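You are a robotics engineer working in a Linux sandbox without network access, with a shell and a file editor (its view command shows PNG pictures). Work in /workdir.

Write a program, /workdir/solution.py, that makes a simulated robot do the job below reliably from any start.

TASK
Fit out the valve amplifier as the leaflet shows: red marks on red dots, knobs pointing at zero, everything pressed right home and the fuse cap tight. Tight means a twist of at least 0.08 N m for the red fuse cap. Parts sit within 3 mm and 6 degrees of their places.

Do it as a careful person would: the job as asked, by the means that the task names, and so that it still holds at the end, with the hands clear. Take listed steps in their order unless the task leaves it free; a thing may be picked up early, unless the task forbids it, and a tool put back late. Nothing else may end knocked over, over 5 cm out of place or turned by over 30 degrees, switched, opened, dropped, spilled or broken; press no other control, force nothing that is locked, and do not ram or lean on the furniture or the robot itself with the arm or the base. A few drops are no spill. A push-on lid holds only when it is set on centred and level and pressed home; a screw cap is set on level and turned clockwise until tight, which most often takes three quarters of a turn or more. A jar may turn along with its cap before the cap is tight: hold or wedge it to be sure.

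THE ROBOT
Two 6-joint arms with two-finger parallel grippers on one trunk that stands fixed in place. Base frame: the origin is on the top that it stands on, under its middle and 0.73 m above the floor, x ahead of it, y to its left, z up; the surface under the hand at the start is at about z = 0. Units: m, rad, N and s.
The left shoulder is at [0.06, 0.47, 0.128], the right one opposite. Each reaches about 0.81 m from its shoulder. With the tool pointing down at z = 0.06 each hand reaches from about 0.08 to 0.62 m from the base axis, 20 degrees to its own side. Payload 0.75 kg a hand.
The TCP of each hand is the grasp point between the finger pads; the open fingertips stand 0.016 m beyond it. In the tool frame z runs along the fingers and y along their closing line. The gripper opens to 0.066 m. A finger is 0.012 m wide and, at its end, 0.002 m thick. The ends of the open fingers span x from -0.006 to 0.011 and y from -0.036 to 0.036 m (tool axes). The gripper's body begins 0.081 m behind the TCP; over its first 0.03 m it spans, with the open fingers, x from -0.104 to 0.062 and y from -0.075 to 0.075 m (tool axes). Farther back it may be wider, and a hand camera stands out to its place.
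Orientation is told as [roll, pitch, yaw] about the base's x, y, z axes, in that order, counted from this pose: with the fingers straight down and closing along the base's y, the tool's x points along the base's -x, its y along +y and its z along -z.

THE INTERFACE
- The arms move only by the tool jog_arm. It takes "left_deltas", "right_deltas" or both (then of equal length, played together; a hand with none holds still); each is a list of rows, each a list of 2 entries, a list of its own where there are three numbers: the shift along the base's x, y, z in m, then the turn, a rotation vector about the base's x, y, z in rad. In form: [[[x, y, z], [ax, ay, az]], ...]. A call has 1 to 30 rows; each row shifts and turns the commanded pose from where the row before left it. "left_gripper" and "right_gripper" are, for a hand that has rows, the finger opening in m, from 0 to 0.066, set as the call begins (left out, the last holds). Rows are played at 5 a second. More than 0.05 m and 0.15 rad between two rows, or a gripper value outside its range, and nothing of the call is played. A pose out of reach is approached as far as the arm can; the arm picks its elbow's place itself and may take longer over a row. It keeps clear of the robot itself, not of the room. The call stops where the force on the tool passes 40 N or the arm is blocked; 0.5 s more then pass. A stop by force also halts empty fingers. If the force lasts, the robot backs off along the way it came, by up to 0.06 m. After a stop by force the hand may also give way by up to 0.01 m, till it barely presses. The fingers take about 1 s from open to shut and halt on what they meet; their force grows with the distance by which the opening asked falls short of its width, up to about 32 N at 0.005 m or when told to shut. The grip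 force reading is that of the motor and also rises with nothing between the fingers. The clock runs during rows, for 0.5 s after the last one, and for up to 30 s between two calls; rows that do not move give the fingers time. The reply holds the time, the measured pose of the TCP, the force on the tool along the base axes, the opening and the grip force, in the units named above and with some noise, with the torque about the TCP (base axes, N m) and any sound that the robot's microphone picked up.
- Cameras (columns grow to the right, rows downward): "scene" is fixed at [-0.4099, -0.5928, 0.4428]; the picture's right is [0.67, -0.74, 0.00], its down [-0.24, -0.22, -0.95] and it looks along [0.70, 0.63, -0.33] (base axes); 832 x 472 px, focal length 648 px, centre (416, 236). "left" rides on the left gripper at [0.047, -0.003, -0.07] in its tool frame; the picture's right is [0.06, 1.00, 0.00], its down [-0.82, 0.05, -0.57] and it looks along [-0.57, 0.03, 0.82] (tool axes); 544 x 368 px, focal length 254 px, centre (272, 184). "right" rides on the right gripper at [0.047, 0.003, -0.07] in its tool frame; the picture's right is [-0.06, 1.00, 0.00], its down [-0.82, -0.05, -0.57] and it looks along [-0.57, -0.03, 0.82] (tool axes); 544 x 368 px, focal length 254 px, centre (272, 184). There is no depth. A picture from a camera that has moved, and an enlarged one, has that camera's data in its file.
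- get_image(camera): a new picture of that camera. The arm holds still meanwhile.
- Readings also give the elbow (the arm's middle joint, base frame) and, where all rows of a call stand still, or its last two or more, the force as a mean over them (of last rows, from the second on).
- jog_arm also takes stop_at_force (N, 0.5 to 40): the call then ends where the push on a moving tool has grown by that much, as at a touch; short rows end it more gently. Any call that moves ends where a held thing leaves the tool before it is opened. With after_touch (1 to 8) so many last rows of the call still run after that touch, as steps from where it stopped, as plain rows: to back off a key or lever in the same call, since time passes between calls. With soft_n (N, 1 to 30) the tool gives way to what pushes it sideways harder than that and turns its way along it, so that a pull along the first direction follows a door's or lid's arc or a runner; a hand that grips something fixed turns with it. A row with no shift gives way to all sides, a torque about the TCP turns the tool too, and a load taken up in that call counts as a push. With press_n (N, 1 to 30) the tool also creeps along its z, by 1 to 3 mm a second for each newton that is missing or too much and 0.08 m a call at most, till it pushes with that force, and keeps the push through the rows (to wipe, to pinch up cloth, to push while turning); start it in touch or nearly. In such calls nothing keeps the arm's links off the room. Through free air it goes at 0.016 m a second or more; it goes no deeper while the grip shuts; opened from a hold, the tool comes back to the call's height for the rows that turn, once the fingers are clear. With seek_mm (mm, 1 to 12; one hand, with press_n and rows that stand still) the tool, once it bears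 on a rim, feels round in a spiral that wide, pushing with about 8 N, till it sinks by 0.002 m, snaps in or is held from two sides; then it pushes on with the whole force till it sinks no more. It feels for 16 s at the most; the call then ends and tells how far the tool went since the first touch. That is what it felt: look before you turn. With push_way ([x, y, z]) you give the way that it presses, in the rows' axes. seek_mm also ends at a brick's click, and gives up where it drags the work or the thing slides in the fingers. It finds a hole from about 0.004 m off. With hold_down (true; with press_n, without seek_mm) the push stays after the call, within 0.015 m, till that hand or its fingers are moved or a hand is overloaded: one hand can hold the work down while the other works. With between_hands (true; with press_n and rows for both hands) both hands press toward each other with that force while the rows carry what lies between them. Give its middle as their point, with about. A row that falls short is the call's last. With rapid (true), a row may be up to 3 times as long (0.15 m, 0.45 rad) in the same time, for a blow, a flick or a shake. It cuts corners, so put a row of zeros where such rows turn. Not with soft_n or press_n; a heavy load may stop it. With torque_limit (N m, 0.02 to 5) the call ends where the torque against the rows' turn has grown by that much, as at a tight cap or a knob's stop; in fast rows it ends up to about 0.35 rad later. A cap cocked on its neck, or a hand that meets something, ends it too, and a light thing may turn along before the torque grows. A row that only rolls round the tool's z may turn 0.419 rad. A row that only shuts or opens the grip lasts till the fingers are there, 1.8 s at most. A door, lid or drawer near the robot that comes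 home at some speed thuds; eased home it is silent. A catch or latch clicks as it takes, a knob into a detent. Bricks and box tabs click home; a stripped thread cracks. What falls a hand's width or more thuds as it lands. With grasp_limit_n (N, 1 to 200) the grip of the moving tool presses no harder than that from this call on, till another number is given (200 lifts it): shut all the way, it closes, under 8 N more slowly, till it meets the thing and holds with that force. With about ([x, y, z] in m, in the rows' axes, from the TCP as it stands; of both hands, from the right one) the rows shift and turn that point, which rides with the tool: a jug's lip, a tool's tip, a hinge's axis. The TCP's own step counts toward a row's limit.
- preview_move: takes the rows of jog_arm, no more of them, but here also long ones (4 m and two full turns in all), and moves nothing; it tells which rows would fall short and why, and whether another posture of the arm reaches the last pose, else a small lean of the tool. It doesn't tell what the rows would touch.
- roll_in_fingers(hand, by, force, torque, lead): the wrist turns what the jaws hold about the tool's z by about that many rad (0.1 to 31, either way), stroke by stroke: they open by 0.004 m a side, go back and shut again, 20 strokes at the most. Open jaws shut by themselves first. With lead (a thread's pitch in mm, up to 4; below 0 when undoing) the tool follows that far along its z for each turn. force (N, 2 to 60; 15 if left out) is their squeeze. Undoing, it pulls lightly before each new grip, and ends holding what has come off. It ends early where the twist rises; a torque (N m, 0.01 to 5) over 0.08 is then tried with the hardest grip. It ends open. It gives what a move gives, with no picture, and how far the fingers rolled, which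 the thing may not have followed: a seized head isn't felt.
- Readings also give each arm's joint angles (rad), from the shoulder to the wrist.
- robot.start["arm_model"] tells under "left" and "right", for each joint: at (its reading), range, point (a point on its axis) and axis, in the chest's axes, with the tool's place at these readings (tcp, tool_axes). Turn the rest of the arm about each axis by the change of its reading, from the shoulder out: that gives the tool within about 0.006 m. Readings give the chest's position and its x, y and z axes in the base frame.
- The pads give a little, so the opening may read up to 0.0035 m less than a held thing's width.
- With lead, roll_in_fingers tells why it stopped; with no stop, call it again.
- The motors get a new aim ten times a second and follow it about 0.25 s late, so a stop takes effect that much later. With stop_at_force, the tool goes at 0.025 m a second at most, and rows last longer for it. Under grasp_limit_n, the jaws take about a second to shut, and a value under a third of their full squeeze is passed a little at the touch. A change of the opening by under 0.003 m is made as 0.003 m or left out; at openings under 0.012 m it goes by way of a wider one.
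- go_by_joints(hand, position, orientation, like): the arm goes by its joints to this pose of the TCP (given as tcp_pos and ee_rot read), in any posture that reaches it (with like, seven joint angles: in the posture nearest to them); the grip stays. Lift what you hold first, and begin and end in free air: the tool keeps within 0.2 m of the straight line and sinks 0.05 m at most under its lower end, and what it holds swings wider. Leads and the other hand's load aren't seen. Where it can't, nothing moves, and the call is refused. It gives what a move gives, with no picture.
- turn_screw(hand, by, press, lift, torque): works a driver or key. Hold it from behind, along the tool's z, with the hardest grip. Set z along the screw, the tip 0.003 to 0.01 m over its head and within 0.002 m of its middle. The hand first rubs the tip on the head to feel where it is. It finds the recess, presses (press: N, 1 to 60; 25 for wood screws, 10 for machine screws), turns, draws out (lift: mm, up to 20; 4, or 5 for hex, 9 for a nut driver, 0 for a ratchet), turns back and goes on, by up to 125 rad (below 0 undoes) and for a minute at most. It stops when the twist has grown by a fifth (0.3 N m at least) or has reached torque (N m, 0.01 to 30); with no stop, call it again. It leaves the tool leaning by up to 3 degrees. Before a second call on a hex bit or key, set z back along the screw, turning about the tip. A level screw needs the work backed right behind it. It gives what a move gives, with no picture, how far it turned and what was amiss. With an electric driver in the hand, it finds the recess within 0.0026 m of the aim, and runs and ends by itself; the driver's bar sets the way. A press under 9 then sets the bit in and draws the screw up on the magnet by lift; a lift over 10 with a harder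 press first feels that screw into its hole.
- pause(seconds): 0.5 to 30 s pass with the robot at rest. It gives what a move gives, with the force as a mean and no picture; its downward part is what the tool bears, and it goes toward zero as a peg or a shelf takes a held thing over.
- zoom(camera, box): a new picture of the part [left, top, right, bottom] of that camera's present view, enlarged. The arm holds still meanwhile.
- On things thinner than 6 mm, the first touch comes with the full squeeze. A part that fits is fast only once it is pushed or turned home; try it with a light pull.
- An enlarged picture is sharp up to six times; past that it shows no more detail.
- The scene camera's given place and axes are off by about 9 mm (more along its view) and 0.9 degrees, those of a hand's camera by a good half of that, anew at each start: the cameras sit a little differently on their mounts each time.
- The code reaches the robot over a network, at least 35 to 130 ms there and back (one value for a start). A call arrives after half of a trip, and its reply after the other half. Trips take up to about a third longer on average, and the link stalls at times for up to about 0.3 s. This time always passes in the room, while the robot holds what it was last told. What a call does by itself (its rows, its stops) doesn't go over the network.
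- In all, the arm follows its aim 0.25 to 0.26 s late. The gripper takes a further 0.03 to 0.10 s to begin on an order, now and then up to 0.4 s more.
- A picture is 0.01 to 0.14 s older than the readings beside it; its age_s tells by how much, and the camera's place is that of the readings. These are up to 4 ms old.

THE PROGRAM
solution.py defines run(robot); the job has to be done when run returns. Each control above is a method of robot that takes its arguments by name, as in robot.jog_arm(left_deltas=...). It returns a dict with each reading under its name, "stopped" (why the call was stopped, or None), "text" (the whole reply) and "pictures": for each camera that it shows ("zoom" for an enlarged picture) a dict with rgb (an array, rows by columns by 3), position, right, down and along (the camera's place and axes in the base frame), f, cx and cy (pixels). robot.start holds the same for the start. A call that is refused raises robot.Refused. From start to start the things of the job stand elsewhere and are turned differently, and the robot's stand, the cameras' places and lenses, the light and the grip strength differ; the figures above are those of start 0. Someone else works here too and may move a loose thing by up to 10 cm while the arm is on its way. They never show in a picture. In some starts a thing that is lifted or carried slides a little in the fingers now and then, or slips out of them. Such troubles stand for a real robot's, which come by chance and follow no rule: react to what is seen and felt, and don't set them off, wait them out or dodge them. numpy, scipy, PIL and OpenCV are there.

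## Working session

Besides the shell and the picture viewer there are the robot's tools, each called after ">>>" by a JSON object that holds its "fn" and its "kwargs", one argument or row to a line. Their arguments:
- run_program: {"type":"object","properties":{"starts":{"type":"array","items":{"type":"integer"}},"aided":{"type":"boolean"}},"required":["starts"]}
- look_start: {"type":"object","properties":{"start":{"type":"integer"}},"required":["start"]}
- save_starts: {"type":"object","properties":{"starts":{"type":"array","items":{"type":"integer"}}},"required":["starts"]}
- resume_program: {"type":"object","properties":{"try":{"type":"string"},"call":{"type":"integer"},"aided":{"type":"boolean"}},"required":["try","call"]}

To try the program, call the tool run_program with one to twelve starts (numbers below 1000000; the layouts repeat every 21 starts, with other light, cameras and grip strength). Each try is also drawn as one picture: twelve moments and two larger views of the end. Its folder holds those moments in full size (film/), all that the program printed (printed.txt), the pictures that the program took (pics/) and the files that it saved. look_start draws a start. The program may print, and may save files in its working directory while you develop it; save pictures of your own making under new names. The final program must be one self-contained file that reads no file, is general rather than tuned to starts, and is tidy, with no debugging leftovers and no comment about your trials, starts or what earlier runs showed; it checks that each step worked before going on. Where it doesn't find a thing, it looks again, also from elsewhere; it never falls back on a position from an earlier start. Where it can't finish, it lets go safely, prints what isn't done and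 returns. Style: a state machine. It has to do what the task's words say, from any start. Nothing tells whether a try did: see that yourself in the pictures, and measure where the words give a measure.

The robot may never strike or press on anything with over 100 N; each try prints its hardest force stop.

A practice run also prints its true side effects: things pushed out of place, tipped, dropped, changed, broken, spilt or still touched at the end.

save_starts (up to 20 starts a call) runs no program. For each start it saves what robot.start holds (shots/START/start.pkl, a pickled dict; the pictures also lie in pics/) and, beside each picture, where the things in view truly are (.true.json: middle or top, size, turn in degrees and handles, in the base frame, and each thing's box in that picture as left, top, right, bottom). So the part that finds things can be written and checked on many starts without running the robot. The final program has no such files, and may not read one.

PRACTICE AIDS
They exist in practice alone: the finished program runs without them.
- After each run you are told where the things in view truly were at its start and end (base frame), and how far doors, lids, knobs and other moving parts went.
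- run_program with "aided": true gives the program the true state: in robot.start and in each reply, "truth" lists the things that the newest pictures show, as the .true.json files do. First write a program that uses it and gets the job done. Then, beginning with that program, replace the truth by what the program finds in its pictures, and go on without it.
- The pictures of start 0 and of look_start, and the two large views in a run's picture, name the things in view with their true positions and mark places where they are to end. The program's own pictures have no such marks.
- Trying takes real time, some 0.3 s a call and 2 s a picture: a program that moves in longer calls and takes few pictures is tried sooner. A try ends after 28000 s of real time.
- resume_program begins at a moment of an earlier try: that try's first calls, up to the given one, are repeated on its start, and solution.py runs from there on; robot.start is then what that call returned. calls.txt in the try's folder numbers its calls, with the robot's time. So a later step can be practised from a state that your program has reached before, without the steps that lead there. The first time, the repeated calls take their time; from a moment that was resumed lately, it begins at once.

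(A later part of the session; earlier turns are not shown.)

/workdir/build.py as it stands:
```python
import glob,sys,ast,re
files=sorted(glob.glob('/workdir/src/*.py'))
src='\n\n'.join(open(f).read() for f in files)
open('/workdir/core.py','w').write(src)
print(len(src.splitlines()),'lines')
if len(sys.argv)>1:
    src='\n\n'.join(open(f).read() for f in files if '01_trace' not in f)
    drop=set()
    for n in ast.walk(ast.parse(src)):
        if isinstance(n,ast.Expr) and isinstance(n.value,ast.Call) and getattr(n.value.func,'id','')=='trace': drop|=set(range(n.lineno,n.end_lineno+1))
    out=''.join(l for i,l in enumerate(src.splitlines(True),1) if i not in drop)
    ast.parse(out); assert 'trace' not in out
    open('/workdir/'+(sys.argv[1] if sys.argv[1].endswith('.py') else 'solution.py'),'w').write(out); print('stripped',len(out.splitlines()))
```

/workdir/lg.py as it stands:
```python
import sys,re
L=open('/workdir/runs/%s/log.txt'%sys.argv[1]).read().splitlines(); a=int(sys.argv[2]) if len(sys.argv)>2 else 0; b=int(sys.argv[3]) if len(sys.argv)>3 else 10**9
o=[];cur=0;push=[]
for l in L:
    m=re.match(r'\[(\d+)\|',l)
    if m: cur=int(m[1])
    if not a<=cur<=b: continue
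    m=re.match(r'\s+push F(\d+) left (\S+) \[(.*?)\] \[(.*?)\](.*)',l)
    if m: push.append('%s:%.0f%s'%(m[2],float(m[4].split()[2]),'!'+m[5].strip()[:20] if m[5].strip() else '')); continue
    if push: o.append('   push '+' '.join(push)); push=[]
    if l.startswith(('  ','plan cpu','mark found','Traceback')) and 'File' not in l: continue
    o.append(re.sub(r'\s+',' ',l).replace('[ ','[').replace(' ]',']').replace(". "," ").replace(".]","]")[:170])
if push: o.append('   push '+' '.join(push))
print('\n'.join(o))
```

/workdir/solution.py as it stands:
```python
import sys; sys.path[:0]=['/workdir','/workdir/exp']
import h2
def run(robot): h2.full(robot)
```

>>> {"fn": "run_program", "kwargs": {
  "starts": [124,125,126,127,128,129,131,132,134,136,137,141],
  "aided": true
}}

```text
start 124: the program ran to its end; ended at 1524 s after 995 calls; force stops 0; side effects: none; picture: runs/043_start124/film.png
truly, at the start (base frame, m): amplifier chassis middle [0.299, 0.033, 0.048], turned -93.0 degrees; small valve middle [0.166, 0.326, 0.015], turned -96.0 degrees; small valve middle [0.272, 0.237, 0.05], turned -120.0 degrees; large valve middle [0.442, 0.244, 0.018], turned 84.0 degrees; blue can capacitor middle [0.44, 0.045, 0.017], turned -51.0 degrees; red fuse cap middle [0.159, -0.233, 0.011], turned 171.0 degrees; large cream knob middle [0.1, 0.058, 0.01], turned -7.0 degrees; small cream knob middle [0.166, -0.016, 0.01], turned -123.0 degrees; valve guard middle [0.386, -0.245, 0.032], turned -98.0 degrees; beech valve block middle [0.305, 0.27, 0.011], turned -90.0 degrees; beech fuse block middle [0.236, -0.184, 0.008], turned -81.0 degrees; leaflet middle [0.584, 0.02, 0.133], turned -90.0 degrees; green dotted key middle [0.365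, -0.398, 0.009], turned -89.0 degrees; purple dotted key middle [0.365, -0.452, 0.009], turned -90.0 degrees
truly, at the end (base frame, m): amplifier chassis middle [0.299, 0.033, 0.048], turned -93.0 degrees; small valve middle [0.328, 0.087, 0.08], turned -92.0 degrees; small valve middle [0.33, 0.135, 0.08], turned -92.0 degrees; large valve middle [0.326, 0.035, 0.089], turned -93.0 degrees; blue can capacitor middle [0.335, -0.025, 0.074], turned -93.0 degrees; red fuse cap middle [0.252, -0.077, 0.064], turned 5.0 degrees; large cream knob middle [0.257, 0.115, 0.06], turned -93.0 degrees; small cream knob middle [0.254, 0.045, 0.06], turned -93.0 degrees; valve guard middle [0.328, 0.084, 0.11], turned -93.0 degrees; black key middle [0.22, -0.445, 0.015], turned -89.0 degrees; black key middle [0.22, -0.5, 0.015], turned -92.0 degrees; purple dotted key middle [0.365, -0.452, 0.009], turned -90.0 degrees; black key middle [0.22, -0.555, 0.015], turned -86.0 degrees; green dotted key middle [0.365, -0.398, 0.009], turned -89.0 degrees; orange dotted key middle [0.365, -0.506, 0.009], turned -91.0 degrees; blue dotted key middle [0.365, -0.56, 0.009], turned -89.0 degrees

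start 125: the program ran to its end; ended at 1542 s after 1029 calls; force stops 0; side effects: none; picture: runs/043_start125/film.png
truly, at the start (base frame, m): amplifier chassis middle [0.297, 0.029, 0.048], turned 177.0 degrees; ceramic fuse middle [0.225, -0.12, 0.021], turned -94.0 degrees; small valve middle [0.37, 0.362, 0.05], turned -110.0 degrees; small valve middle [0.215, 0.296, 0.015], turned 131.0 degrees; large valve middle [0.325, 0.158, 0.018], turned -109.0 degrees; blue can capacitor middle [0.132, 0.307, 0.017], turned 120.0 degrees; red fuse cap middle [0.196, -0.212, 0.011], turned 144.0 degrees; large cream knob middle [0.166, 0.201, 0.01], turned -139.0 degrees; small cream knob middle [0.069, 0.086, 0.01], turned 5.0 degrees; valve guard middle [0.324, -0.228, 0.032], turned -96.0 degrees; beech fuse block middle [0.225, -0.12, 0.008], turned -94.0 degrees; beech valve block middle [0.374, 0.315, 0.011], turned -130.0 degrees; leaflet middle [0.578, -0.027, 0.133], turned -91.0 degrees; green dotted key middle [0.365, -0.398, 0.009], turned -89.0 degrees
truly, at the end (base frame, m): amplifier chassis middle [0.297, 0.028, 0.048], turned 177.0 degrees; small valve middle [0.4, -0.003, 0.08], turned 177.0 degrees; small valve middle [0.352, -0.001, 0.08], turned 176.0 degrees; large valve middle [0.3, 0.002, 0.089], turned 176.0 degrees; blue can capacitor middle [0.239, -0.006, 0.074], turned 177.0 degrees; red fuse cap middle [0.188, 0.077, 0.064], turned 23.0 degrees; large cream knob middle [0.38, 0.07, 0.06], turned 176.0 degrees; small cream knob middle [0.31, 0.074, 0.06], turned 176.0 degrees; valve guard middle [0.349, 0.0, 0.11], turned 177.0 degrees; black key middle [0.22, -0.445, 0.015], turned -89.0 degrees; black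 key middle [0.22, -0.5, 0.015], turned -92.0 degrees; purple dotted key middle [0.365, -0.452, 0.009], turned -90.0 degrees; black key middle [0.22, -0.555, 0.015], turned -86.0 degrees; green dotted key middle [0.365, -0.398, 0.009], turned -89.0 degrees; orange dotted key middle [0.365, -0.506, 0.009], turned -91.0 degrees; blue dotted key middle [0.365, -0.56, 0.009], turned -89.0 degrees

start 126: the program ran to its end; ended at 1408 s after 946 calls; force stops 0; side effects: none; picture: runs/043_start126/film.png
truly, at the start (base frame, m): amplifier chassis middle [0.266, -0.027, 0.048], turned 5.0 degrees; ceramic fuse middle [0.212, -0.198, 0.021], turned -58.0 degrees; small valve middle [0.262, 0.395, 0.015], turned -65.0 degrees; small valve middle [0.2, 0.279, 0.015], turned -8.0 degrees; large valve middle [0.355, 0.233, 0.059], turned -102.0 degrees; blue can capacitor middle [0.47, 0.301, 0.017], turned -174.0 degrees; red fuse cap middle [0.202, -0.296, 0.011], turned 122.0 degrees; large cream knob middle [0.06, 0.183, 0.01], turned -142.0 degrees; small cream knob middle [0.109, 0.122, 0.01], turned 1.0 degrees; valve guard middle [0.38, -0.243, 0.032], turned 57.0 degrees; beech valve block middle [0.321, 0.265, 0.011], turned -87.0 degrees; leaflet middle [0.584, 0.02, 0.133], turned -90.0 degrees; beech fuse block middle [0.212, -0.198, 0.008], turned -58.0 degrees; green dotted key middle [0.365, -0.398, 0.009], turned -89.0 degrees; purple dotted key middle [0.365, -0.452, 0.009], turned -90.0 degrees
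truly, at the end (base frame, m): amplifier chassis middle [0.266, -0.027, 0.048], turned 5.0 degrees; small valve middle [0.208, -0.005, 0.08], turned 6.0 degrees; small valve middle [0.16, -0.009, 0.08], turned 5.0 degrees; large valve middle [0.26, -0.001, 0.089], turned 5.0 degrees; blue can capacitor middle [0.318, 0.015, 0.074], turned 5.0 degrees; red fuse cap middle [0.381, -0.06, 0.064], turned -8.0 degrees; large cream knob middle [0.19, -0.079, 0.06], turned 5.0 degrees; small cream knob middle [0.259, -0.074, 0.06], turned 5.0 degrees; valve guard middle [0.211, -0.005, 0.11], turned -175.0 degrees; black key middle [0.22, -0.445, 0.015], turned -89.0 degrees; black key middle [0.22, -0.5, 0.015], turned -92.0 degrees; purple dotted key middle [0.365, -0.452, 0.009], turned -90.0 degrees; green dotted key middle [0.365, -0.398, 0.009], turned -89.0 degrees; black key middle [0.22, -0.555, 0.015], turned -86.0 degrees; orange dotted key middle [0.365, -0.506, 0.009], turned -91.0 degrees; blue dotted key middle [0.365, -0.56, 0.009], turned -89.0 degrees

start 127: the program ran to its end; ended at 1415 s after 930 calls; force stops 0; side effects: none; picture: runs/043_start127/film.png
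truly, at the start (base frame, m): amplifier chassis middle [0.405, 0.061, 0.048], turned -91.0 degrees; ceramic fuse middle [0.235, -0.033, 0.021], turned -81.0 degrees; small valve middle [0.373, 0.459, 0.015], turned 133.0 degrees; small valve middle [0.177, 0.303, 0.015], turned 7.0 degrees; large valve middle [0.466, 0.329, 0.059], turned -109.0 degrees; blue can capacitor middle [0.259, 0.253, 0.017], turned -123.0 degrees; red fuse cap middle [0.284, -0.178, 0.011], turned 102.0 degrees; large cream knob middle [0.103, 0.105, 0.01], turned -159.0 degrees; small cream knob middle [0.163, 0.105, 0.01], turned 103.0 degrees; valve guard middle [0.47, -0.245, 0.032], turned 3.0 degrees; beech fuse block middle [0.235, -0.033, 0.008], turned -81.0 degrees; beech valve block middle [0.435, 0.364, 0.011], turned -94.0 degrees; leaflet middle [0.634, 0.07, 0.133], turned -90.0 degrees; green dotted key middle [0.415, -0.348, 0.009], turned -89.0 degrees; black key middle [0.27, -0.395, 0.015], turned -89.0 degrees
truly, at the end (base frame, m): amplifier chassis middle [0.405, 0.061, 0.048], turned -91.0 degrees; small valve middle [0.432, 0.117, 0.08], turned -90.0 degrees; small valve middle [0.433, 0.165, 0.08], turned -90.0 degrees; large valve middle [0.432, 0.065, 0.089], turned -90.0 degrees; blue can capacitor middle [0.443, 0.005, 0.074], turned -91.0 degrees; red fuse cap middle [0.362, -0.051, 0.064], turned 80.0 degrees; large cream knob middle [0.36, 0.141, 0.06], turned -90.0 degrees; small cream knob middle [0.36, 0.071, 0.06], turned -91.0 degrees; valve guard middle [0.432, 0.114, 0.11], turned -91.0 degrees; black key middle [0.27, -0.45, 0.015], turned -92.0 degrees; black key middle [0.27, -0.395, 0.015], turned -89.0 degrees; black key middle [0.27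, -0.505, 0.015], turned -86.0 degrees; orange dotted key middle [0.415, -0.456, 0.009], turned -91.0 degrees; purple dotted key middle [0.415, -0.402, 0.009], turned -90.0 degrees; blue dotted key middle [0.415, -0.51, 0.009], turned -89.0 degrees; green dotted key middle [0.415, -0.348, 0.009], turned -89.0 degrees

start 128: the program ran to its end; ended at 1334 s after 906 calls; force stops 0; side effects: none; picture: runs/043_start128/film.png
truly, at the start (base frame, m): amplifier chassis middle [0.345, 0.003, 0.048], turned -91.0 degrees; small valve middle [0.396, 0.388, 0.015], turned 37.0 degrees; small valve middle [0.1, 0.224, 0.015], turned -143.0 degrees; large valve middle [0.401, 0.251, 0.018], turned -30.0 degrees; blue can capacitor middle [0.126, 0.342, 0.017], turned -9.0 degrees; large cream knob middle [0.097, 0.093, 0.01], turned 88.0 degrees; small cream knob middle [0.161, 0.131, 0.01], turned -153.0 degrees; valve guard middle [0.369, -0.283, 0.072], turned -92.0 degrees; beech fuse block middle [0.18, -0.12, 0.008], turned -95.0 degrees; beech valve block middle [0.305, 0.27, 0.011], turned -90.0 degrees; leaflet middle [0.569, 0.119, 0.133], turned -87.0 degrees; green dotted key middle [0.365, -0.398, 0.009], turned -89.0 degrees
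truly, at the end (base frame, m): amplifier chassis middle [0.345, 0.003, 0.048], turned -91.0 degrees; small valve middle [0.372, 0.058, 0.08], turned -90.0 degrees; small valve middle [0.373, 0.106, 0.08], turned -91.0 degrees; large valve middle [0.371, 0.006, 0.089], turned -91.0 degrees; blue can capacitor middle [0.381, -0.054, 0.074], turned -91.0 degrees; red fuse cap middle [0.3, -0.108, 0.064], turned 154.0 degrees; large cream knob middle [0.301, 0.084, 0.06], turned -91.0 degrees; small cream knob middle [0.299, 0.014, 0.06], turned -90.0 degrees; valve guard middle [0.372, 0.055, 0.11], turned -91.0 degrees; black key middle [0.22, -0.445, 0.015], turned -89.0 degrees; black key middle [0.22, -0.5, 0.015], turned -92.0 degrees; purple dotted key middle [0.365, -0.452, 0.009], turned -90.0 degrees; green dotted key middle [0.365, -0.398, 0.009], turned -89.0 degrees; black key middle [0.22, -0.555, 0.015], turned -86.0 degrees; orange dotted key middle [0.365, -0.506, 0.009], turned -91.0 degrees; blue dotted key middle [0.365, -0.56, 0.009], turned -89.0 degrees

start 129: the program ran to its end; ended at 1342 s after 890 calls; force stops 0; side effects: none; picture: runs/043_start129/film.png
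truly, at the start (base frame, m): amplifier chassis middle [0.361, 0.006, 0.048], turned -85.0 degrees; small valve middle [0.163, 0.281, 0.015], turned -21.0 degrees; small valve middle [0.219, 0.139, 0.015], turned 9.0 degrees; large valve middle [0.338, 0.237, 0.059], turned -105.0 degrees; blue can capacitor middle [0.433, 0.294, 0.017], turned 26.0 degrees; red fuse cap middle [0.199, -0.287, 0.011], turned 103.0 degrees; small cream knob middle [0.2, 0.023, 0.01], turned 140.0 degrees; valve guard middle [0.34, -0.283, 0.032], turned -70.0 degrees; beech valve block middle [0.305, 0.27, 0.011], turned -90.0 degrees; beech fuse block middle [0.179, -0.133, 0.008], turned -87.0 degrees; leaflet middle [0.582, 0.029, 0.133], turned -91.0 degrees; green dotted key middle [0.365, -0.398, 0.009], turned -89.0 degrees; purple dotted key middle [0.365, -0.452, 0.009], turned -90.0 degrees; black key middle [0.22, -0.445, 0.015], turned -89.0 degrees
truly, at the end (base frame, m): amplifier chassis middle [0.361, 0.006, 0.048], turned -85.0 degrees; small valve middle [0.381, 0.064, 0.08], turned -85.0 degrees; small valve middle [0.377, 0.112, 0.08], turned -84.0 degrees; large valve middle [0.386, 0.012, 0.089], turned -85.0 degrees; blue can capacitor middle [0.404, -0.046, 0.074], turned -85.0 degrees; red fuse cap middle [0.329, -0.11, 0.064], turned 168.0 degrees; large cream knob middle [0.307, 0.081, 0.06], turned -83.0 degrees; small cream knob middle [0.314, 0.011, 0.06], turned -84.0 degrees; valve guard middle [0.382, 0.061, 0.11], turned -85.0 degrees; black key middle [0.22, -0.445, 0.015], turned -89.0 degrees; black key middle [0.22, -0.5, 0.015], turned -92.0 degrees; purple dotted key middle [0.365, -0.452, 0.009], turned -90.0 degrees; green dotted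 key middle [0.365, -0.398, 0.009], turned -89.0 degrees; black key middle [0.22, -0.555, 0.015], turned -86.0 degrees; orange dotted key middle [0.365, -0.506, 0.009], turned -91.0 degrees; blue dotted key middle [0.365, -0.56, 0.009], turned -89.0 degrees

start 131: the program ran to its end; ended at 1324 s after 881 calls; force stops 0; side effects: none; picture: runs/043_start131/film.png
truly, at the start (base frame, m): amplifier chassis middle [0.387, 0.084, 0.048], turned -85.0 degrees; small valve middle [0.379, 0.384, 0.05], turned -68.0 degrees; small valve middle [0.381, 0.318, 0.05], turned -118.0 degrees; large valve middle [0.447, 0.32, 0.059], turned -103.0 degrees; blue can capacitor middle [0.188, 0.268, 0.017], turned 68.0 degrees; red fuse cap middle [0.361, -0.117, 0.011], turned -141.0 degrees; large cream knob middle [0.093, 0.044, 0.01], turned -88.0 degrees; small cream knob middle [0.194, 0.127, 0.01], turned -23.0 degrees; valve guard middle [0.498, -0.187, 0.032], turned -179.0 degrees; orange dotted key middle [0.415, -0.456, 0.009], turned -91.0 degrees; blue dotted key middle [0.415, -0.51, 0.009], turned -89.0 degrees; purple dotted key middle [0.415, -0.402, 0.009], turned -90.0 degrees; black key middle [0.27, -0.45, 0.015], turned -92.0 degrees; black key middle [0.27, -0.505, 0.015], turned -86.0 degrees; green dotted key middle [0.415, -0.348, 0.009], turned -89.0 degrees; black key middle [0.27, -0.395, 0.015], turned -89.0 degrees
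truly, at the end (base frame, m): amplifier chassis middle [0.387, 0.084, 0.048], turned -85.0 degrees; small valve middle [0.404, 0.19, 0.08], turned -86.0 degrees; small valve middle [0.408, 0.142, 0.08], turned -84.0 degrees; large valve middle [0.412, 0.091, 0.089], turned -85.0 degrees; blue can capacitor middle [0.429, 0.032, 0.074], turned -85.0 degrees; red fuse cap middle [0.354, -0.031, 0.064], turned -178.0 degrees; large cream knob middle [0.334, 0.16, 0.06], turned -85.0 degrees; small cream knob middle [0.34, 0.091, 0.06], turned -85.0 degrees; valve guard middle [0.408, 0.139, 0.11], turned 95.0 degrees; black key middle [0.27, -0.45, 0.015], turned -92.0 degrees; black key middle [0.27, -0.395, 0.015], turned -89.0 degrees; black key middle [0.27, -0.505, 0.015], turned -86.0 degrees; orange dotted key middle [0.415, -0.456, 0.009], turned -91.0 degrees; purple dotted key middle [0.415, -0.402, 0.009], turned -90.0 degrees; blue dotted key middle [0.415, -0.51, 0.009], turned -89.0 degrees; green dotted key middle [0.415, -0.348, 0.009], turned -89.0 degrees

start 132: the program ran to its end; ended at 1411 s after 936 calls; force stops 0; side effects: none; picture: runs/043_start132/film.png
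truly, at the start (base frame, m): amplifier chassis middle [0.422, 0.025, 0.048], turned -87.0 degrees; ceramic fuse middle [0.269, -0.108, 0.021], turned -61.0 degrees; small valve middle [0.322, 0.303, 0.05], turned -70.0 degrees; small valve middle [0.255, 0.263, 0.015], turned 8.0 degrees; large valve middle [0.388, 0.237, 0.059], turned -105.0 degrees; blue can capacitor middle [0.47, 0.246, 0.017], turned 19.0 degrees; red fuse cap middle [0.253, -0.215, 0.011], turned -113.0 degrees; large cream knob middle [0.213, 0.178, 0.01], turned -98.0 degrees; small cream knob middle [0.21, 0.006, 0.01], turned 37.0 degrees; valve guard middle [0.455, -0.263, 0.032], turned 112.0 degrees; beech fuse block middle [0.269, -0.108, 0.008], turned -61.0 degrees; beech valve block middle [0.355, 0.27, 0.011], turned -90.0 degrees; leaflet middle [0.634, 0.02, 0.133], turned -90.0 degrees; green dotted key middle [0.415, -0.398, 0.009], turned -89.0 degrees
truly, at the end (base frame, m): amplifier chassis middle [0.422, 0.025, 0.048], turned -87.0 degrees; small valve middle [0.443, 0.131, 0.08], turned -87.0 degrees; small valve middle [0.445, 0.083, 0.08], turned -86.0 degrees; large valve middle [0.448, 0.031, 0.089], turned -86.0 degrees; blue can capacitor middle [0.463, -0.029, 0.074], turned -87.0 degrees; red fuse cap middle [0.386, -0.089, 0.064], turned 108.0 degrees; large cream knob middle [0.372, 0.103, 0.06], turned -87.0 degrees; small cream knob middle [0.376, 0.033, 0.06], turned -89.0 degrees; valve guard middle [0.445, 0.08, 0.11], turned 93.0 degrees; black key middle [0.27, -0.445, 0.015], turned -89.0 degrees; black key middle [0.27, -0.5, 0.015], turned -92.0 degrees; black key middle [0.27, -0.555, 0.015], turned -86.0 degrees; purple dotted key middle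 [0.415, -0.452, 0.009], turned -90.0 degrees; green dotted key middle [0.415, -0.398, 0.009], turned -89.0 degrees; orange dotted key middle [0.415, -0.506, 0.009], turned -91.0 degrees; blue dotted key middle [0.415, -0.56, 0.009], turned -89.0 degrees

start 134: the program ran to its end; ended at 1530 s after 991 calls; force stops 0; side effects: none; picture: runs/043_start134/film.png
truly, at the start (base frame, m): amplifier chassis middle [0.38, 0.016, 0.048], turned -87.0 degrees; ceramic fuse middle [0.244, -0.161, 0.021], turned -85.0 degrees; small valve middle [0.389, 0.411, 0.015], turned -177.0 degrees; small valve middle [0.206, 0.275, 0.015], turned 147.0 degrees; large valve middle [0.39, 0.274, 0.018], turned 168.0 degrees; blue can capacitor middle [0.053, 0.193, 0.017], turned 38.0 degrees; red fuse cap middle [0.227, -0.236, 0.011], turned -108.0 degrees; large cream knob middle [0.201, 0.158, 0.01], turned -58.0 degrees; small cream knob middle [0.133, 0.029, 0.01], turned -39.0 degrees; valve guard middle [0.445, -0.304, 0.032], turned -7.0 degrees; beech fuse block middle [0.244, -0.161, 0.008], turned -85.0 degrees; beech valve block middle [0.305, 0.27, 0.011], turned -90.0 degrees; leaflet middle [0.584, 0.02, 0.133], turned -90.0 degrees; green dotted key middle [0.365, -0.398, 0.009], turned -89.0 degrees; purple dotted key middle [0.365, -0.452, 0.009], turned -90.0 degrees
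truly, at the end (base frame, m): amplifier chassis middle [0.38, 0.016, 0.048], turned -87.0 degrees; small valve middle [0.403, 0.074, 0.08], turned -86.0 degrees; small valve middle [0.4, 0.121, 0.08], turned -88.0 degrees; large valve middle [0.406, 0.022, 0.089], turned -86.0 degrees; blue can capacitor middle [0.421, -0.038, 0.074], turned -87.0 degrees; red fuse cap middle [0.345, -0.098, 0.064], turned 166.0 degrees; large cream knob middle [0.33, 0.093, 0.06], turned -87.0 degrees; small cream knob middle [0.334, 0.023, 0.06], turned -88.0 degrees; valve guard middle [0.403, 0.071, 0.11], turned -87.0 degrees; black key middle [0.22, -0.445, 0.015], turned -89.0 degrees; black key middle [0.22, -0.5, 0.015], turned -92.0 degrees; purple dotted key middle [0.365, -0.452, 0.009], turned -90.0 degrees; green dotted key middle [0.365, -0.398, 0.009], turned -89.0 degrees; orange dotted key middle [0.365, -0.506, 0.009], turned -91.0 degrees; blue dotted key middle [0.365, -0.56, 0.009], turned -89.0 degrees; beech valve block middle [0.305, 0.27, 0.011], turned -90.0 degrees

start 136: the program ran to its end; ended at 1521 s after 1016 calls; force stops 0; side effects: none; picture: runs/043_start136/film.png
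truly, at the start (base frame, m): amplifier chassis middle [0.393, 0.065, 0.048], turned -83.0 degrees; ceramic fuse middle [0.259, -0.009, 0.021], turned -83.0 degrees; small valve middle [0.379, 0.338, 0.05], turned -71.0 degrees; small valve middle [0.378, 0.272, 0.05], turned -121.0 degrees; large valve middle [0.444, 0.27, 0.059], turned -106.0 degrees; blue can capacitor middle [0.537, 0.355, 0.017], turned 67.0 degrees; red fuse cap middle [0.312, -0.231, 0.011], turned 36.0 degrees; large cream knob middle [0.085, 0.102, 0.01], turned -82.0 degrees; small cream knob middle [0.194, 0.144, 0.01], turned -42.0 degrees; valve guard middle [0.554, -0.223, 0.032], turned -2.0 degrees; beech valve block middle [0.412, 0.304, 0.011], turned -91.0 degrees; beech fuse block middle [0.259, -0.009, 0.008], turned -83.0 degrees; leaflet middle [0.611, 0.089, 0.133], turned -87.0 degrees; green dotted key middle [0.415, -0.348, 0.009], turned -89.0 degrees; black key middle [0.27, -0.395, 0.015], turned -89.0 degrees; purple dotted key middle [0.415, -0.402, 0.009], turned -90.0 degrees
truly, at the end (base frame, m): amplifier chassis middle [0.393, 0.065, 0.048], turned -83.0 degrees; small valve middle [0.407, 0.171, 0.08], turned -83.0 degrees; small valve middle [0.413, 0.124, 0.08], turned -82.0 degrees; large valve middle [0.419, 0.072, 0.089], turned -83.0 degrees; blue can capacitor middle [0.437, 0.014, 0.074], turned -83.0 degrees; red fuse cap middle [0.364, -0.051, 0.064], turned -179.0 degrees; large cream knob middle [0.338, 0.139, 0.06], turned -83.0 degrees; small cream knob middle [0.346, 0.07, 0.06], turned -84.0 degrees; valve guard middle [0.413, 0.121, 0.11], turned -84.0 degrees; black key middle [0.27, -0.45, 0.015], turned -92.0 degrees; black key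 middle [0.27, -0.395, 0.015], turned -89.0 degrees; black key middle [0.27, -0.505, 0.015], turned -86.0 degrees; orange dotted key middle [0.415, -0.456, 0.009], turned -91.0 degrees; purple dotted key middle [0.415, -0.402, 0.009], turned -90.0 degrees; blue dotted key middle [0.415, -0.51, 0.009], turned -89.0 degrees; green dotted key middle [0.415, -0.348, 0.009], turned -89.0 degrees

start 137: the program ran to its end; ended at 2074 s after 1201 calls; force stops 0; side effects: none; picture: runs/043_start137/film.png
truly, at the start (base frame, m): amplifier chassis middle [0.287, -0.048, 0.048], turned 180.0 degrees; ceramic fuse middle [0.226, -0.184, 0.021], turned -53.0 degrees; small valve middle [0.112, 0.283, 0.015], turned 132.0 degrees; small valve middle [0.256, 0.197, 0.05], turned -122.0 degrees; large valve middle [0.416, 0.218, 0.018], turned 109.0 degrees; blue can capacitor middle [0.379, 0.34, 0.017], turned 48.0 degrees; red fuse cap middle [0.238, -0.282, 0.011], turned -165.0 degrees; small cream knob middle [0.192, 0.138, 0.01], turned 36.0 degrees; valve guard middle [0.376, -0.271, 0.032], turned 135.0 degrees; beech valve block middle [0.29, 0.229, 0.011], turned -92.0 degrees; beech fuse block middle [0.226, -0.184, 0.008], turned -53.0 degrees; leaflet middle [0.584, 0.02, 0.133], turned -90.0 degrees; green dotted key middle [0.365, -0.398, 0.009], turned -89.0 degrees; purple dotted key middle [0.365, -0.452, 0.009], turned -90.0 degrees
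truly, at the end (base frame, m): amplifier chassis middle [0.287, -0.048, 0.048], turned 180.0 degrees; small valve middle [0.343, -0.074, 0.08], turned -180.0 degrees; small valve middle [0.391, -0.074, 0.08], turned -180.0 degrees; large valve middle [0.291, -0.074, 0.089], turned -180.0 degrees; blue can capacitor middle [0.231, -0.086, 0.074], turned 180.0 degrees; red fuse cap middle [0.175, -0.006, 0.064], turned 30.0 degrees; large cream knob middle [0.367, -0.002, 0.06], turned 179.0 degrees; small cream knob middle [0.297, -0.002, 0.06], turned 178.0 degrees; valve guard middle [0.34, -0.074, 0.11], turned 180.0 degrees; black key middle [0.22, -0.445, 0.015], turned -89.0 degrees; black key middle [0.22, -0.5, 0.015], turned -92.0 degrees; purple dotted key middle [0.365, -0.452, 0.009], turned -90.0 degrees; black key middle [0.22, -0.555, 0.015], turned -86.0 degrees; green dotted key middle [0.365, -0.398, 0.009], turned -89.0 degrees; orange dotted key middle [0.365, -0.506, 0.009], turned -91.0 degrees; blue dotted key middle [0.365, -0.56, 0.009], turned -89.0 degrees

start 141: the program ran to its end; ended at 1511 s after 1020 calls; force stops 0; side effects: none; picture: runs/043_start141/film.png
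truly, at the start (base frame, m): amplifier chassis middle [0.368, -0.073, 0.048], turned 0.0 degrees; small valve middle [0.171, 0.263, 0.015], turned -83.0 degrees; small valve middle [0.244, 0.254, 0.015], turned -166.0 degrees; large valve middle [0.474, 0.257, 0.018], turned -3.0 degrees; blue can capacitor middle [0.439, 0.378, 0.017], turned -91.0 degrees; red fuse cap middle [0.174, -0.168, 0.011], turned 66.0 degrees; large cream knob middle [0.29, 0.155, 0.01], turned -84.0 degrees; small cream knob middle [0.143, 0.081, 0.01], turned 147.0 degrees; valve guard middle [0.232, -0.325, 0.032], turned -18.0 degrees; beech valve block middle [0.355, 0.27, 0.011], turned -90.0 degrees; beech fuse block middle [0.375, -0.223, 0.008], turned -92.0 degrees; leaflet middle [0.634, 0.02, 0.133], turned -90.0 degrees; green dotted key middle [0.415, -0.398, 0.009], turned -89.0 degrees; black key middle [0.27, -0.445, 0.015], turned -89.0 degrees
truly, at the end (base frame, m): amplifier chassis middle [0.368, -0.073, 0.048], turned 0.0 degrees; small valve middle [0.264, -0.048, 0.08], turned 1.0 degrees; small valve middle [0.312, -0.047, 0.08], turned 0.0 degrees; large valve middle [0.364, -0.047, 0.089], turned 1.0 degrees; blue can capacitor middle [0.424, -0.035, 0.074], turned 0.0 degrees; red fuse cap middle [0.48, -0.114, 0.064], turned -69.0 degrees; large cream knob middle [0.288, -0.12, 0.06], turned 0.0 degrees; small cream knob middle [0.358, -0.119, 0.06], turned -2.0 degrees; valve guard middle [0.315, -0.047, 0.11], turned -180.0 degrees; black key middle [0.27, -0.445, 0.015], turned -89.0 degrees; black key middle [0.27, -0.5, 0.015], turned -92.0 degrees; black key middle [0.27, -0.555, 0.015], turned -86.0 degrees; purple dotted key middle [0.415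, -0.452, 0.009], turned -90.0 degrees; green dotted key middle [0.415, -0.398, 0.009], turned -89.0 degrees; orange dotted key middle [0.415, -0.506, 0.009], turned -91.0 degrees; beech valve block middle [0.355, 0.27, 0.011], turned -90.0 degrees
```

```bash
cd /workdir; python3 build.py x >/dev/null; cp solution.py bak/solution_043.py; python3 st.py 043 | cut -c1-200 | grep -v "PRINT All\|END cpu"; python3 exp/pr.py 043 | cut -c1-200; grep -h "END cpu" runs/043_*/log.txt | tr '\n' ' '
```

```text
# 043_start124
   [255|410] !! stopped in row 3 (left hand): it sank and bears again, or is held from two sides; the commanded pose is now the measured one 
   done: svalv svalv/L2 lvalv/L2 capac/L3 fuse cap lknob/L2 sknob guard/L2
# 043_start125
   [177|309] SETBACK LOCATE Missing the small valve has to be looked for | locate:3089 locate:2355
   [661|1021] MOVED ceramic fuse [0.188, 0.077, 0.053] -127.0 0 -> [0.187, 0.077, 0.053] -121.0 1
   [667|1031] !! stopped in row 3 (right hand): it sank and bears again, or is held from two sides; the commanded pose is now the measured one 
   [984|1489] SETBACK BRING Slid the guard has slid in the fingers | bring:3140 arrive:2781 check_hold:2537
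   done: svalv svalv/L2/T1 lvalv/L2 capac/L2 fuse cap lknob sknob/L2 guard
# 043_start126
   [397|625] MOVED beech fuse block [0.212, -0.198, 0.008] -58.0 0 -> [0.209, -0.197, 0.008] -59.0 0
   [863|1298] SETBACK PRESS Setback the chassis is not where it was | press:3150 press:2820 measure:2745 look:2724
   done: svalv svalv lvalv capac/L2 fuse cap lknob/L2 sknob/L2 guard/L2
# 043_start127
   [529|843] SETBACK TAKE Setback the fingers did not close on the fuse cap | take:3111 take:2457 close_on:2450
   [535|853] MOVED red fuse cap [0.284, -0.178, 0.011] 102.0 0 -> [0.234, -0.205, 0.011] 110.0 0
   [541|861] SETBACK LOCATE Missing the fuse cap has to be looked for | locate:3089 locate:2355
   done: svalv/L2 svalv/L2 lvalv capac/L2 fuse cap lknob sknob guard/L2
# 043_start128
   [466|750] !! stopped in row 3 (right hand): it sank and bears again, or is held from two sides; the commanded pose is now the measured one 
    FINAL fuse TRUE [-0 -2 -0] yaw -91 tilt 0
   done: svalv/L2 svalv/L2 lvalv/L2 capac/L2 fuse cap lknob sknob guard
# 043_start129
   done: svalv/L2 svalv/L2 lvalv capac/L2 fuse cap lknob/L2 sknob guard/L2
# 043_start131
   [798|1218] SETBACK BRING Slid the guard has slid in the fingers | bring:3140 arrive:2781 check_hold:2537
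   done: svalv svalv lvalv capac/L2 fuse cap lknob/L2 sknob guard/L2/P1
# 043_start132
   [461|720] MOVED red fuse cap [0.253, -0.215, 0.011] -113.0 0 -> [0.316, -0.188, 0.011] -117.0 1
   [461|720] SETBACK TAKE Setback the fuse cap does not show before the fingers | take:3111 take:2456 come_before:2428 last_look:2418
   [472|738] SETBACK LOCATE Missing the fuse cap has to be looked for | locate:3089 locate:2355
   [515|802] SETBACK ALIGN Setback the fuse cap does not show where the fingers should hold it | align:3146 align:2794 measure:2755
   done: svalv svalv/L2 lvalv capac/L2 fuse cap lknob sknob guard/L2/P1
# 043_start134
   [319|534] MOVED large valve [0.39, 0.274, 0.018] 168.0 86 -> [0.409, 0.277, 0.018] 34.0 86
   [493|830] !! stopped in row 3 (right hand): it sank and bears again, or is held from two sides; the commanded pose is now the measured one 
   [588|953] MOVED ceramic fuse [0.345, -0.098, 0.053] -91.0 0 -> [0.344, -0.098, 0.052] -104.0 4
   done: svalv/L2 svalv/L2 lvalv/L2 capac/L2 fuse cap/T1 lknob sknob guard/L2
# 043_start136
   [286|437] MOVED blue can capacitor [0.537, 0.355, 0.017] 67.0 90 -> [0.638, 0.358, 0.017] 80.0 90
   [293|447] SETBACK DRAW_CLEAR Setback the capacitor does not show before the fingers | draw_clear:3105 draw_clear:2464 come_before:2428 last_look:2418
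   [304|462] SETBACK LOCATE Missing the capacitor has to be looked for | locate:3089 locate:2355
   [352|516] SETBACK CHOOSE Missing the capacitor has to be looked for | choose:3081
   done: svalv svalv lvalv capac/L3 fuse cap lknob/L2 sknob guard/L2
# 043_start137
   [195|336] SETBACK LOCATE Missing the small valve has to be looked for | locate:3089 locate:2355
   [265|450] MOVED small valve [0.112, 0.283, 0.015] 132.0 93 -> [0.124, 0.26, 0.015] 113.0 91
   [292|525] SETBACK HAND_OVER Setback the fingers did not close on the small valve | hand_over:3127 hand_over:2486 close_on:2450
   [341|623] SETBACK HAND_OVER Slid the small valve has slid in the fingers | hand_over:3127 hand_over:2478 check_hold:2537
   [373|715] SETBACK SET_DOWN Slid the small valve has slid in the fingers | set_down:3121 set_down:2569 check_hold:2537
   [382|757] SETBACK SET_DOWN Setback there is no place for the small valve as it is held | set_down:3121 choose_rest:2285 last_rest:2294
   [693|1296] MOVED valve guard [0.376, -0.271, 0.032] 135.0 90 -> [0.386, -0.226, 0.032] 138.0 90
   [1125|1970] SETBACK BRING Slid the guard has slid in the fingers | bring:3140 arrive:2781 check_hold:2537
   done: svalv svalv/L3 lvalv/L2 capac/L2 fuse cap lknob/L2 sknob guard/P1
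# 043_start141
   [801|1176] SETBACK TAKE Setback the fingers did not close on the small knob | take:3111 take:2457 close_on:2450
   [805|1181] MOVED small cream knob [0.143, 0.081, 0.01] 147.0 0 -> [0.106, 0.04, 0.01] 147.0 0
   [811|1187] SETBACK LOCATE Missing the small knob has to be looked for | locate:3089 locate:2355
   [951|1423] SETBACK ALIGN Setback the chassis is not where it was | align:3146 align:2794 measure:2745 look:2724
   done: svalv/L2 svalv/L2 lvalv/L2 capac/L2 fuse cap lknob sknob guard/L2
small valve 66 dz [-1.1 -0.9 -0.4  0.7  1. ] dyaw [-4.5 -2.  -0.4  0.9  4.9] []
large valve 29 dz [-1.  -1.  -0.4 -0.1  0. ] dyaw [-1.7 -1.2 -0.2  0.7  2.6] []
capacitor 31 dz [-0.8 -0.8 -0.5  0.2  0.4] dyaw [-3.3 -2.9 -0.3  1.8  1.8] []
fuse 25 dz [-0.5 -0.2  0.3  0.7  1. ] dyaw [-89.9 -88.1 -54.9  78.7  80.4] []
fuse cap 36 dz [-4.7 -2.9 -0.3  3.   3.2] dyaw [-85.1 -84.3 -27.   72.7  84.5] [('125', '145, 146', -4), ('134', '136, 137', 3), ('134', '151, 152', 3), ('141', '118, 119', -5)]
large knob 26 dz [-0.2 -0.2  0.2  0.8  1.9] dyaw [-3.2 -2.8  0.   1.   1. ] []
small knob 33 dz [-0.2 -0.1  0.4  0.7  0.8] dyaw [-1.  -1.   0.3  1.6  2.7] []
guard 52 dz [-0.8 -0.4  0.3  1.1  2.8] dyaw [-1.2 -0.9  0.   0.7  1. ] []
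small valve direct 23 seek ok 1 failed 1
large valve direct 12 seek ok 0 failed 0
capacitor direct 9 seek ok 3 failed 0
fuse direct 12 seek ok 0 failed 0
fuse cap direct 8 seek ok 4 failed 1
large knob direct 12 seek ok 0 failed 0
small knob direct 12 seek ok 0 failed 0
guard direct 12 seek ok 0 failed 1
[995|1524] END cpu 242 rss 521 [1029|1542] END cpu 206 rss 527 [946|1408] END cpu 203 rss 486 [930|1414] END cpu 176 rss 456 [906|1334] END cpu 209 rss 516 [890|1342] END cpu 187 rss 477 [881|1324] END cpu 176 rss 486 [936|1410] END cpu 173 rss 459 [991|1529] END cpu 207 rss 493 [1016|1520] END cpu 244 rss 466 [1201|2073] END cpu 392 rss 522 [1020|1511] END cpu 196 rss 519 
```

```bash
cd /workdir; python3 lg.py 043_start137 190 470 | grep -v "^   push\|glimpse" | cut -c1-180 | head -110
```

```text
[195|336] rival score=0.243
[195|336] locate [31] small valve 0.25 d [0.9 -1.4 -31.6 -0.3 0.9 -0] 
[195|336] SETBACK LOCATE Missing the small valve has to be looked for | locate:3089 locate:2355
[195|336] == RECOVER small valve cpu 82
[195|336] == FIND_CHASSIS small valve cpu 82
[199|344] chassis right 31 [288.2 -51.6 0 -0.2 -0 179.2] ([0.287, -0.048, 0.048], 180.0)
[199|344] == CHOOSE small valve cpu 82
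[199|344] == SURVEY small valve cpu 82
[245|402] survey 32 45 leaflet 4; guard 3; valve block 3; fuse block 4; capacitor 4; fuse cap 5; large knob 2; small knob 2; small valve 2; large valve 4; fuse 3 clutter 
[245|402] == CHOOSE small valve cpu 100
[245|402] == LOCATE small valve cpu 100
[250|426] locate [46] valve block 0.69 d [0.6 1.8 -0.2 -0 -0.3 89.9] 
[253|428] rival score=0.362
[253|428] locate [47] small valve 0.53 d [0.3 -0 0.1 -0.7 -0.8 0] 
[253|428] mark [48] small valve 0.61 d [-0.2 -0.5 0.1 -0.2 1.1 112] mark 0.65 26
[253|428] draw cost=2.953 options=[3.0, inf]
[253|428] == DRAW_CLEAR small valve cpu 102
[256|434] last look [49] small valve 0.50 d [-0.3 -0.3 -0.5 -1.3 -2 -0] 
[261|445] drawn force=[-1.1 4.2 0.4] miss=[-0 -0 0]
[262|447] == LOCATE small valve cpu 102
[265|450] MOVED small valve [0.112, 0.283, 0.015] 132.0 93 -> [0.124, 0.26, 0.015] 113.0 91
[265|450] locate [50] valve block 0.71 d [-0.9 -0.8 -0.3 0.1 0.6 0.2] 
[268|455] rival score=0.288
[268|455] locate [51] small valve 0.50 d [-2.6 -6.4 4.6 -19.4 -11.1 -110.6] 
[268|455] mark [52] small valve 0.58 d [-0.2 -0.8 0.1 -0.2 0.9 101.4] mark 0.66 25
[268|455] == TAKE small valve cpu 104
[268|455] grip left cost 11.44 h40 w28 tilt 98 eye [57 -14 -7]
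[271|487] last look [53] small valve 0.46 d [0.5 -0.7 -0 -0.1 -0.5 0] 
[275|494] closed 26.9 gap 52 F 28.1 miss [-0.2 0.4 1.3 0.1 -0.1 0.1]
[278|496] swung [54] small valve 0.32 d [-6.1 2.9 4.7 3 3.2 -0.5] (stayed 0.44)
[278|496] held [55] small valve 0.47 d [-0 -0.3 -0.1 0.6 -0.8 0] (slid 0.31 kept 0.47)
[278|496] == CARRY small valve cpu 132
[278|496] place costs=[8.1 inf 4]
[278|496] == HAND_OVER small valve cpu 132
[282|503] swung [56] small valve 0.41 d [1.4 -0.9 -0.2 -0.5 0.4 -1.7] (stayed 0.37)
[282|503] held [57] small valve 0.40 d [1.3 -0.7 -0.1 -0.3 -0.8 -0] (slid 0.45 kept 0.40)
[285|507] offered [58] small valve 0.46 d [-0 3 -1.2 0.5 -0.5 0] 
[291|523] closed 33.3 gap 44 F 28.1 miss [3.5 -4 9.7 1 0.1 -0.3]
[292|525] SETBACK HAND_OVER Setback the fingers did not close on the small valve | hand_over:3127 hand_over:2486 close_on:2450
[292|525] == RECOVER small valve cpu 133
[294|530] == FIND_CHASSIS small valve cpu 133
[300|536] chassis right 37 [287.4 -48.8 0.2 -0.1 -0.5 179.4] ([0.287, -0.048, 0.048], 180.0)
[300|536] == CHOOSE small valve cpu 133
[300|536] == CARRY small valve cpu 134
[300|536] place costs=[inf inf 4]
[300|536] == HAND_OVER small valve cpu 141
[306|552] swung [59] small valve 0.72 d [35.2 -9.6 22.1 -17.5 -60.2 2.3] (stayed 0.06)
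[311|560] swung [60, 61] small valve 0.24 d [41.1 -9.9 27.9 -24.6 -94.1 0.2] (stayed 0.06)
[311|560] held [62] small valve 0.24 d [40.9 -10.3 26.9 -24.6 -94.3 0.1] (slid 0.13 kept 0.08)
[314|564] offered [63] small valve 0.15 d [2.6 3.1 0.4 0.8 0.3 -0] 
[321|582] closed 31.6 gap 44 F 27.8 miss [9.8 -0.1 7.4 0.2 0.7 -0.8]
[322|584] SETBACK HAND_OVER Setback the fingers did not close on the small valve | hand_over:3127 hand_over:2486 close_on:2450
[322|584] == RECOVER small valve cpu 143
[324|589] == FIND_CHASSIS small valve cpu 143
[330|595] chassis right 39 [287.3 -49.7 0.1 -0.3 -0.2 179.6] ([0.287, -0.048, 0.048], 180.0)
[330|595] == CHOOSE small valve cpu 144
[330|595] == CARRY small valve cpu 145
[330|595] place costs=[inf inf 4]
[330|595] == HAND_OVER small valve cpu 152
[336|612] swung [64] small valve 0.80 d [27 -7.4 12.6 -10.5 -36.1 1] (stayed 0.08)
[341|623] swung [65, 66] small valve 0.49 d [27.2 -7.2 13.7 -11.6 -44.6 -0.4] (stayed 0.07)
[341|623] held [67] small valve 0.49 d [27.3 -6.2 12 -11.3 -44.9 -0.6] (slid 0.13 kept 0.09)
[341|623] SETBACK HAND_OVER Slid the small valve has slid in the fingers | hand_over:3127 hand_over:2478 check_hold:2537
[341|623] == CHOOSE small valve cpu 154
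[341|623] == CARRY small valve cpu 154
[341|623] place costs=[inf inf 4]
[341|623] == HAND_OVER small valve cpu 162
[344|634] held [68] small valve 0.69 d [0 0 0 0 -0 0.2] (slid 0.69 kept 0.69)
[347|637] offered [69] small valve 0.18 d [3.8 0.5 -1.3 -0.2 0.4 0] 
[353|653] closed 39.4 gap 44 F 27.7 miss [-3.7 -0.3 1.1 0.1 -0.7 -0.1]
[354|655] SETBACK HAND_OVER Setback the fingers did not close on the small valve | hand_over:3127 hand_over:2486 close_on:2450
[354|655] == RECOVER small valve cpu 162
[356|660] == FIND_CHASSIS small valve cpu 162
[362|668] chassis right 36 [286.5 -48.7 0.4 -0 -0.5 179.5] ([0.287, -0.048, 0.048], 180.0)
[362|668] == CHOOSE small valve cpu 163
[362|668] == SET_DOWN small valve cpu 164
[368|705] swung [70] small valve 0.52 d [15.2 -4 2.4 -3 -18.8 -6.7] (stayed 0.19)
[373|715] swung [71, 72] small valve 0.33 d [16.3 -4.4 3 -4.5 -23 -6.5] (stayed 0.15)
[373|715] held [73] small valve 0.33 d [16.7 -3.4 3.4 -4.5 -23 -6.6] (slid 0.20 kept 0.19)
[373|715] SETBACK SET_DOWN Slid the small valve has slid in the fingers | set_down:3121 set_down:2569 check_hold:2537
[373|715] == CHOOSE small valve cpu 193
[373|715] == SET_DOWN small valve cpu 194
[377|748] swung [74] small valve 0.81 d [-4.7 0.3 -0.2 2 13.3 7.1] (stayed 0.44)
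[382|757] swung [75, 76] small valve 0.50 d [-4 1 0 1.7 12.4 -2.6] (stayed 0.35)
[382|757] held [77] small valve 0.50 d [-4.9 0.2 -0.8 2 12.5 -2.8] (slid 0.52 kept 0.44)
[382|757] SETBACK SET_DOWN Slid the small valve has slid in the fingers | set_down:3121 set_down:2569 check_hold:2537
[382|757] == CHOOSE small valve cpu 223
[382|757] == SET_DOWN small valve cpu 224
[382|757] SETBACK SET_DOWN Setback there is no place for the small valve as it is held | set_down:3121 choose_rest:2285 last_rest:2294
[382|757] == RECOVER small valve cpu 250
[382|757] == FIND_CHASSIS small valve cpu 250
[388|796] chassis right 36 [286.6 -49.9 -0.2 -0.1 -0.2 179.5] ([0.287, -0.048, 0.048], 180.0)
[388|796] == CHOOSE small valve cpu 251
[388|796] == SET_DOWN small valve cpu 251
[393|834] held [78] small valve 0.61 d [-0.5 0.3 -0.5 0.8 0.1 0.2] (slid 0.66 kept 0.61)
[395|839] above rest [5.3 -0.1 -7.7 -0.2 0.2 0.3]
[403|850] == CHOOSE small valve cpu 279
[403|850] == LOCATE small valve cpu 279
[406|852] locate [79] valve block 0.69 d [-0.7 -0.5 0 -0.2 -0.1 -90.1] 
[410|856] rival score=0.379
[410|856] locate [80] small valve 0.58 d [-53.7 -4.5 18.9 -43.8 36.8 -85.1] 
[410|856] mark [81] small valve 0.61 d [-0.1 -0.2 -0.1 0.3 0 101.8] mark 0.71 26
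[410|856] == TAKE small valve cpu 286
[410|856] grip left cost 6.17 h40 w28 tilt 68 eye [72 -18 28]
[413|874] last look [82] small valve 0.61 d [0.9 0.1 -0.7 -0.7 0.3 0] 
[417|882] closed 27.2 gap 52 F 28.3 miss [-0.9 1 1.7 -0.2 0.2 0]
[419|884] held [83] small valve 0.53 d [-0.4 -1.7 0.5 -0.7 0.3 0.2] (slid 0.53 kept 0.53)
[419|884] == CARRY small valve cpu 295
[419|884] place costs=[4 inf inf]
[419|884] == SET_DOWN small valve cpu 295
```

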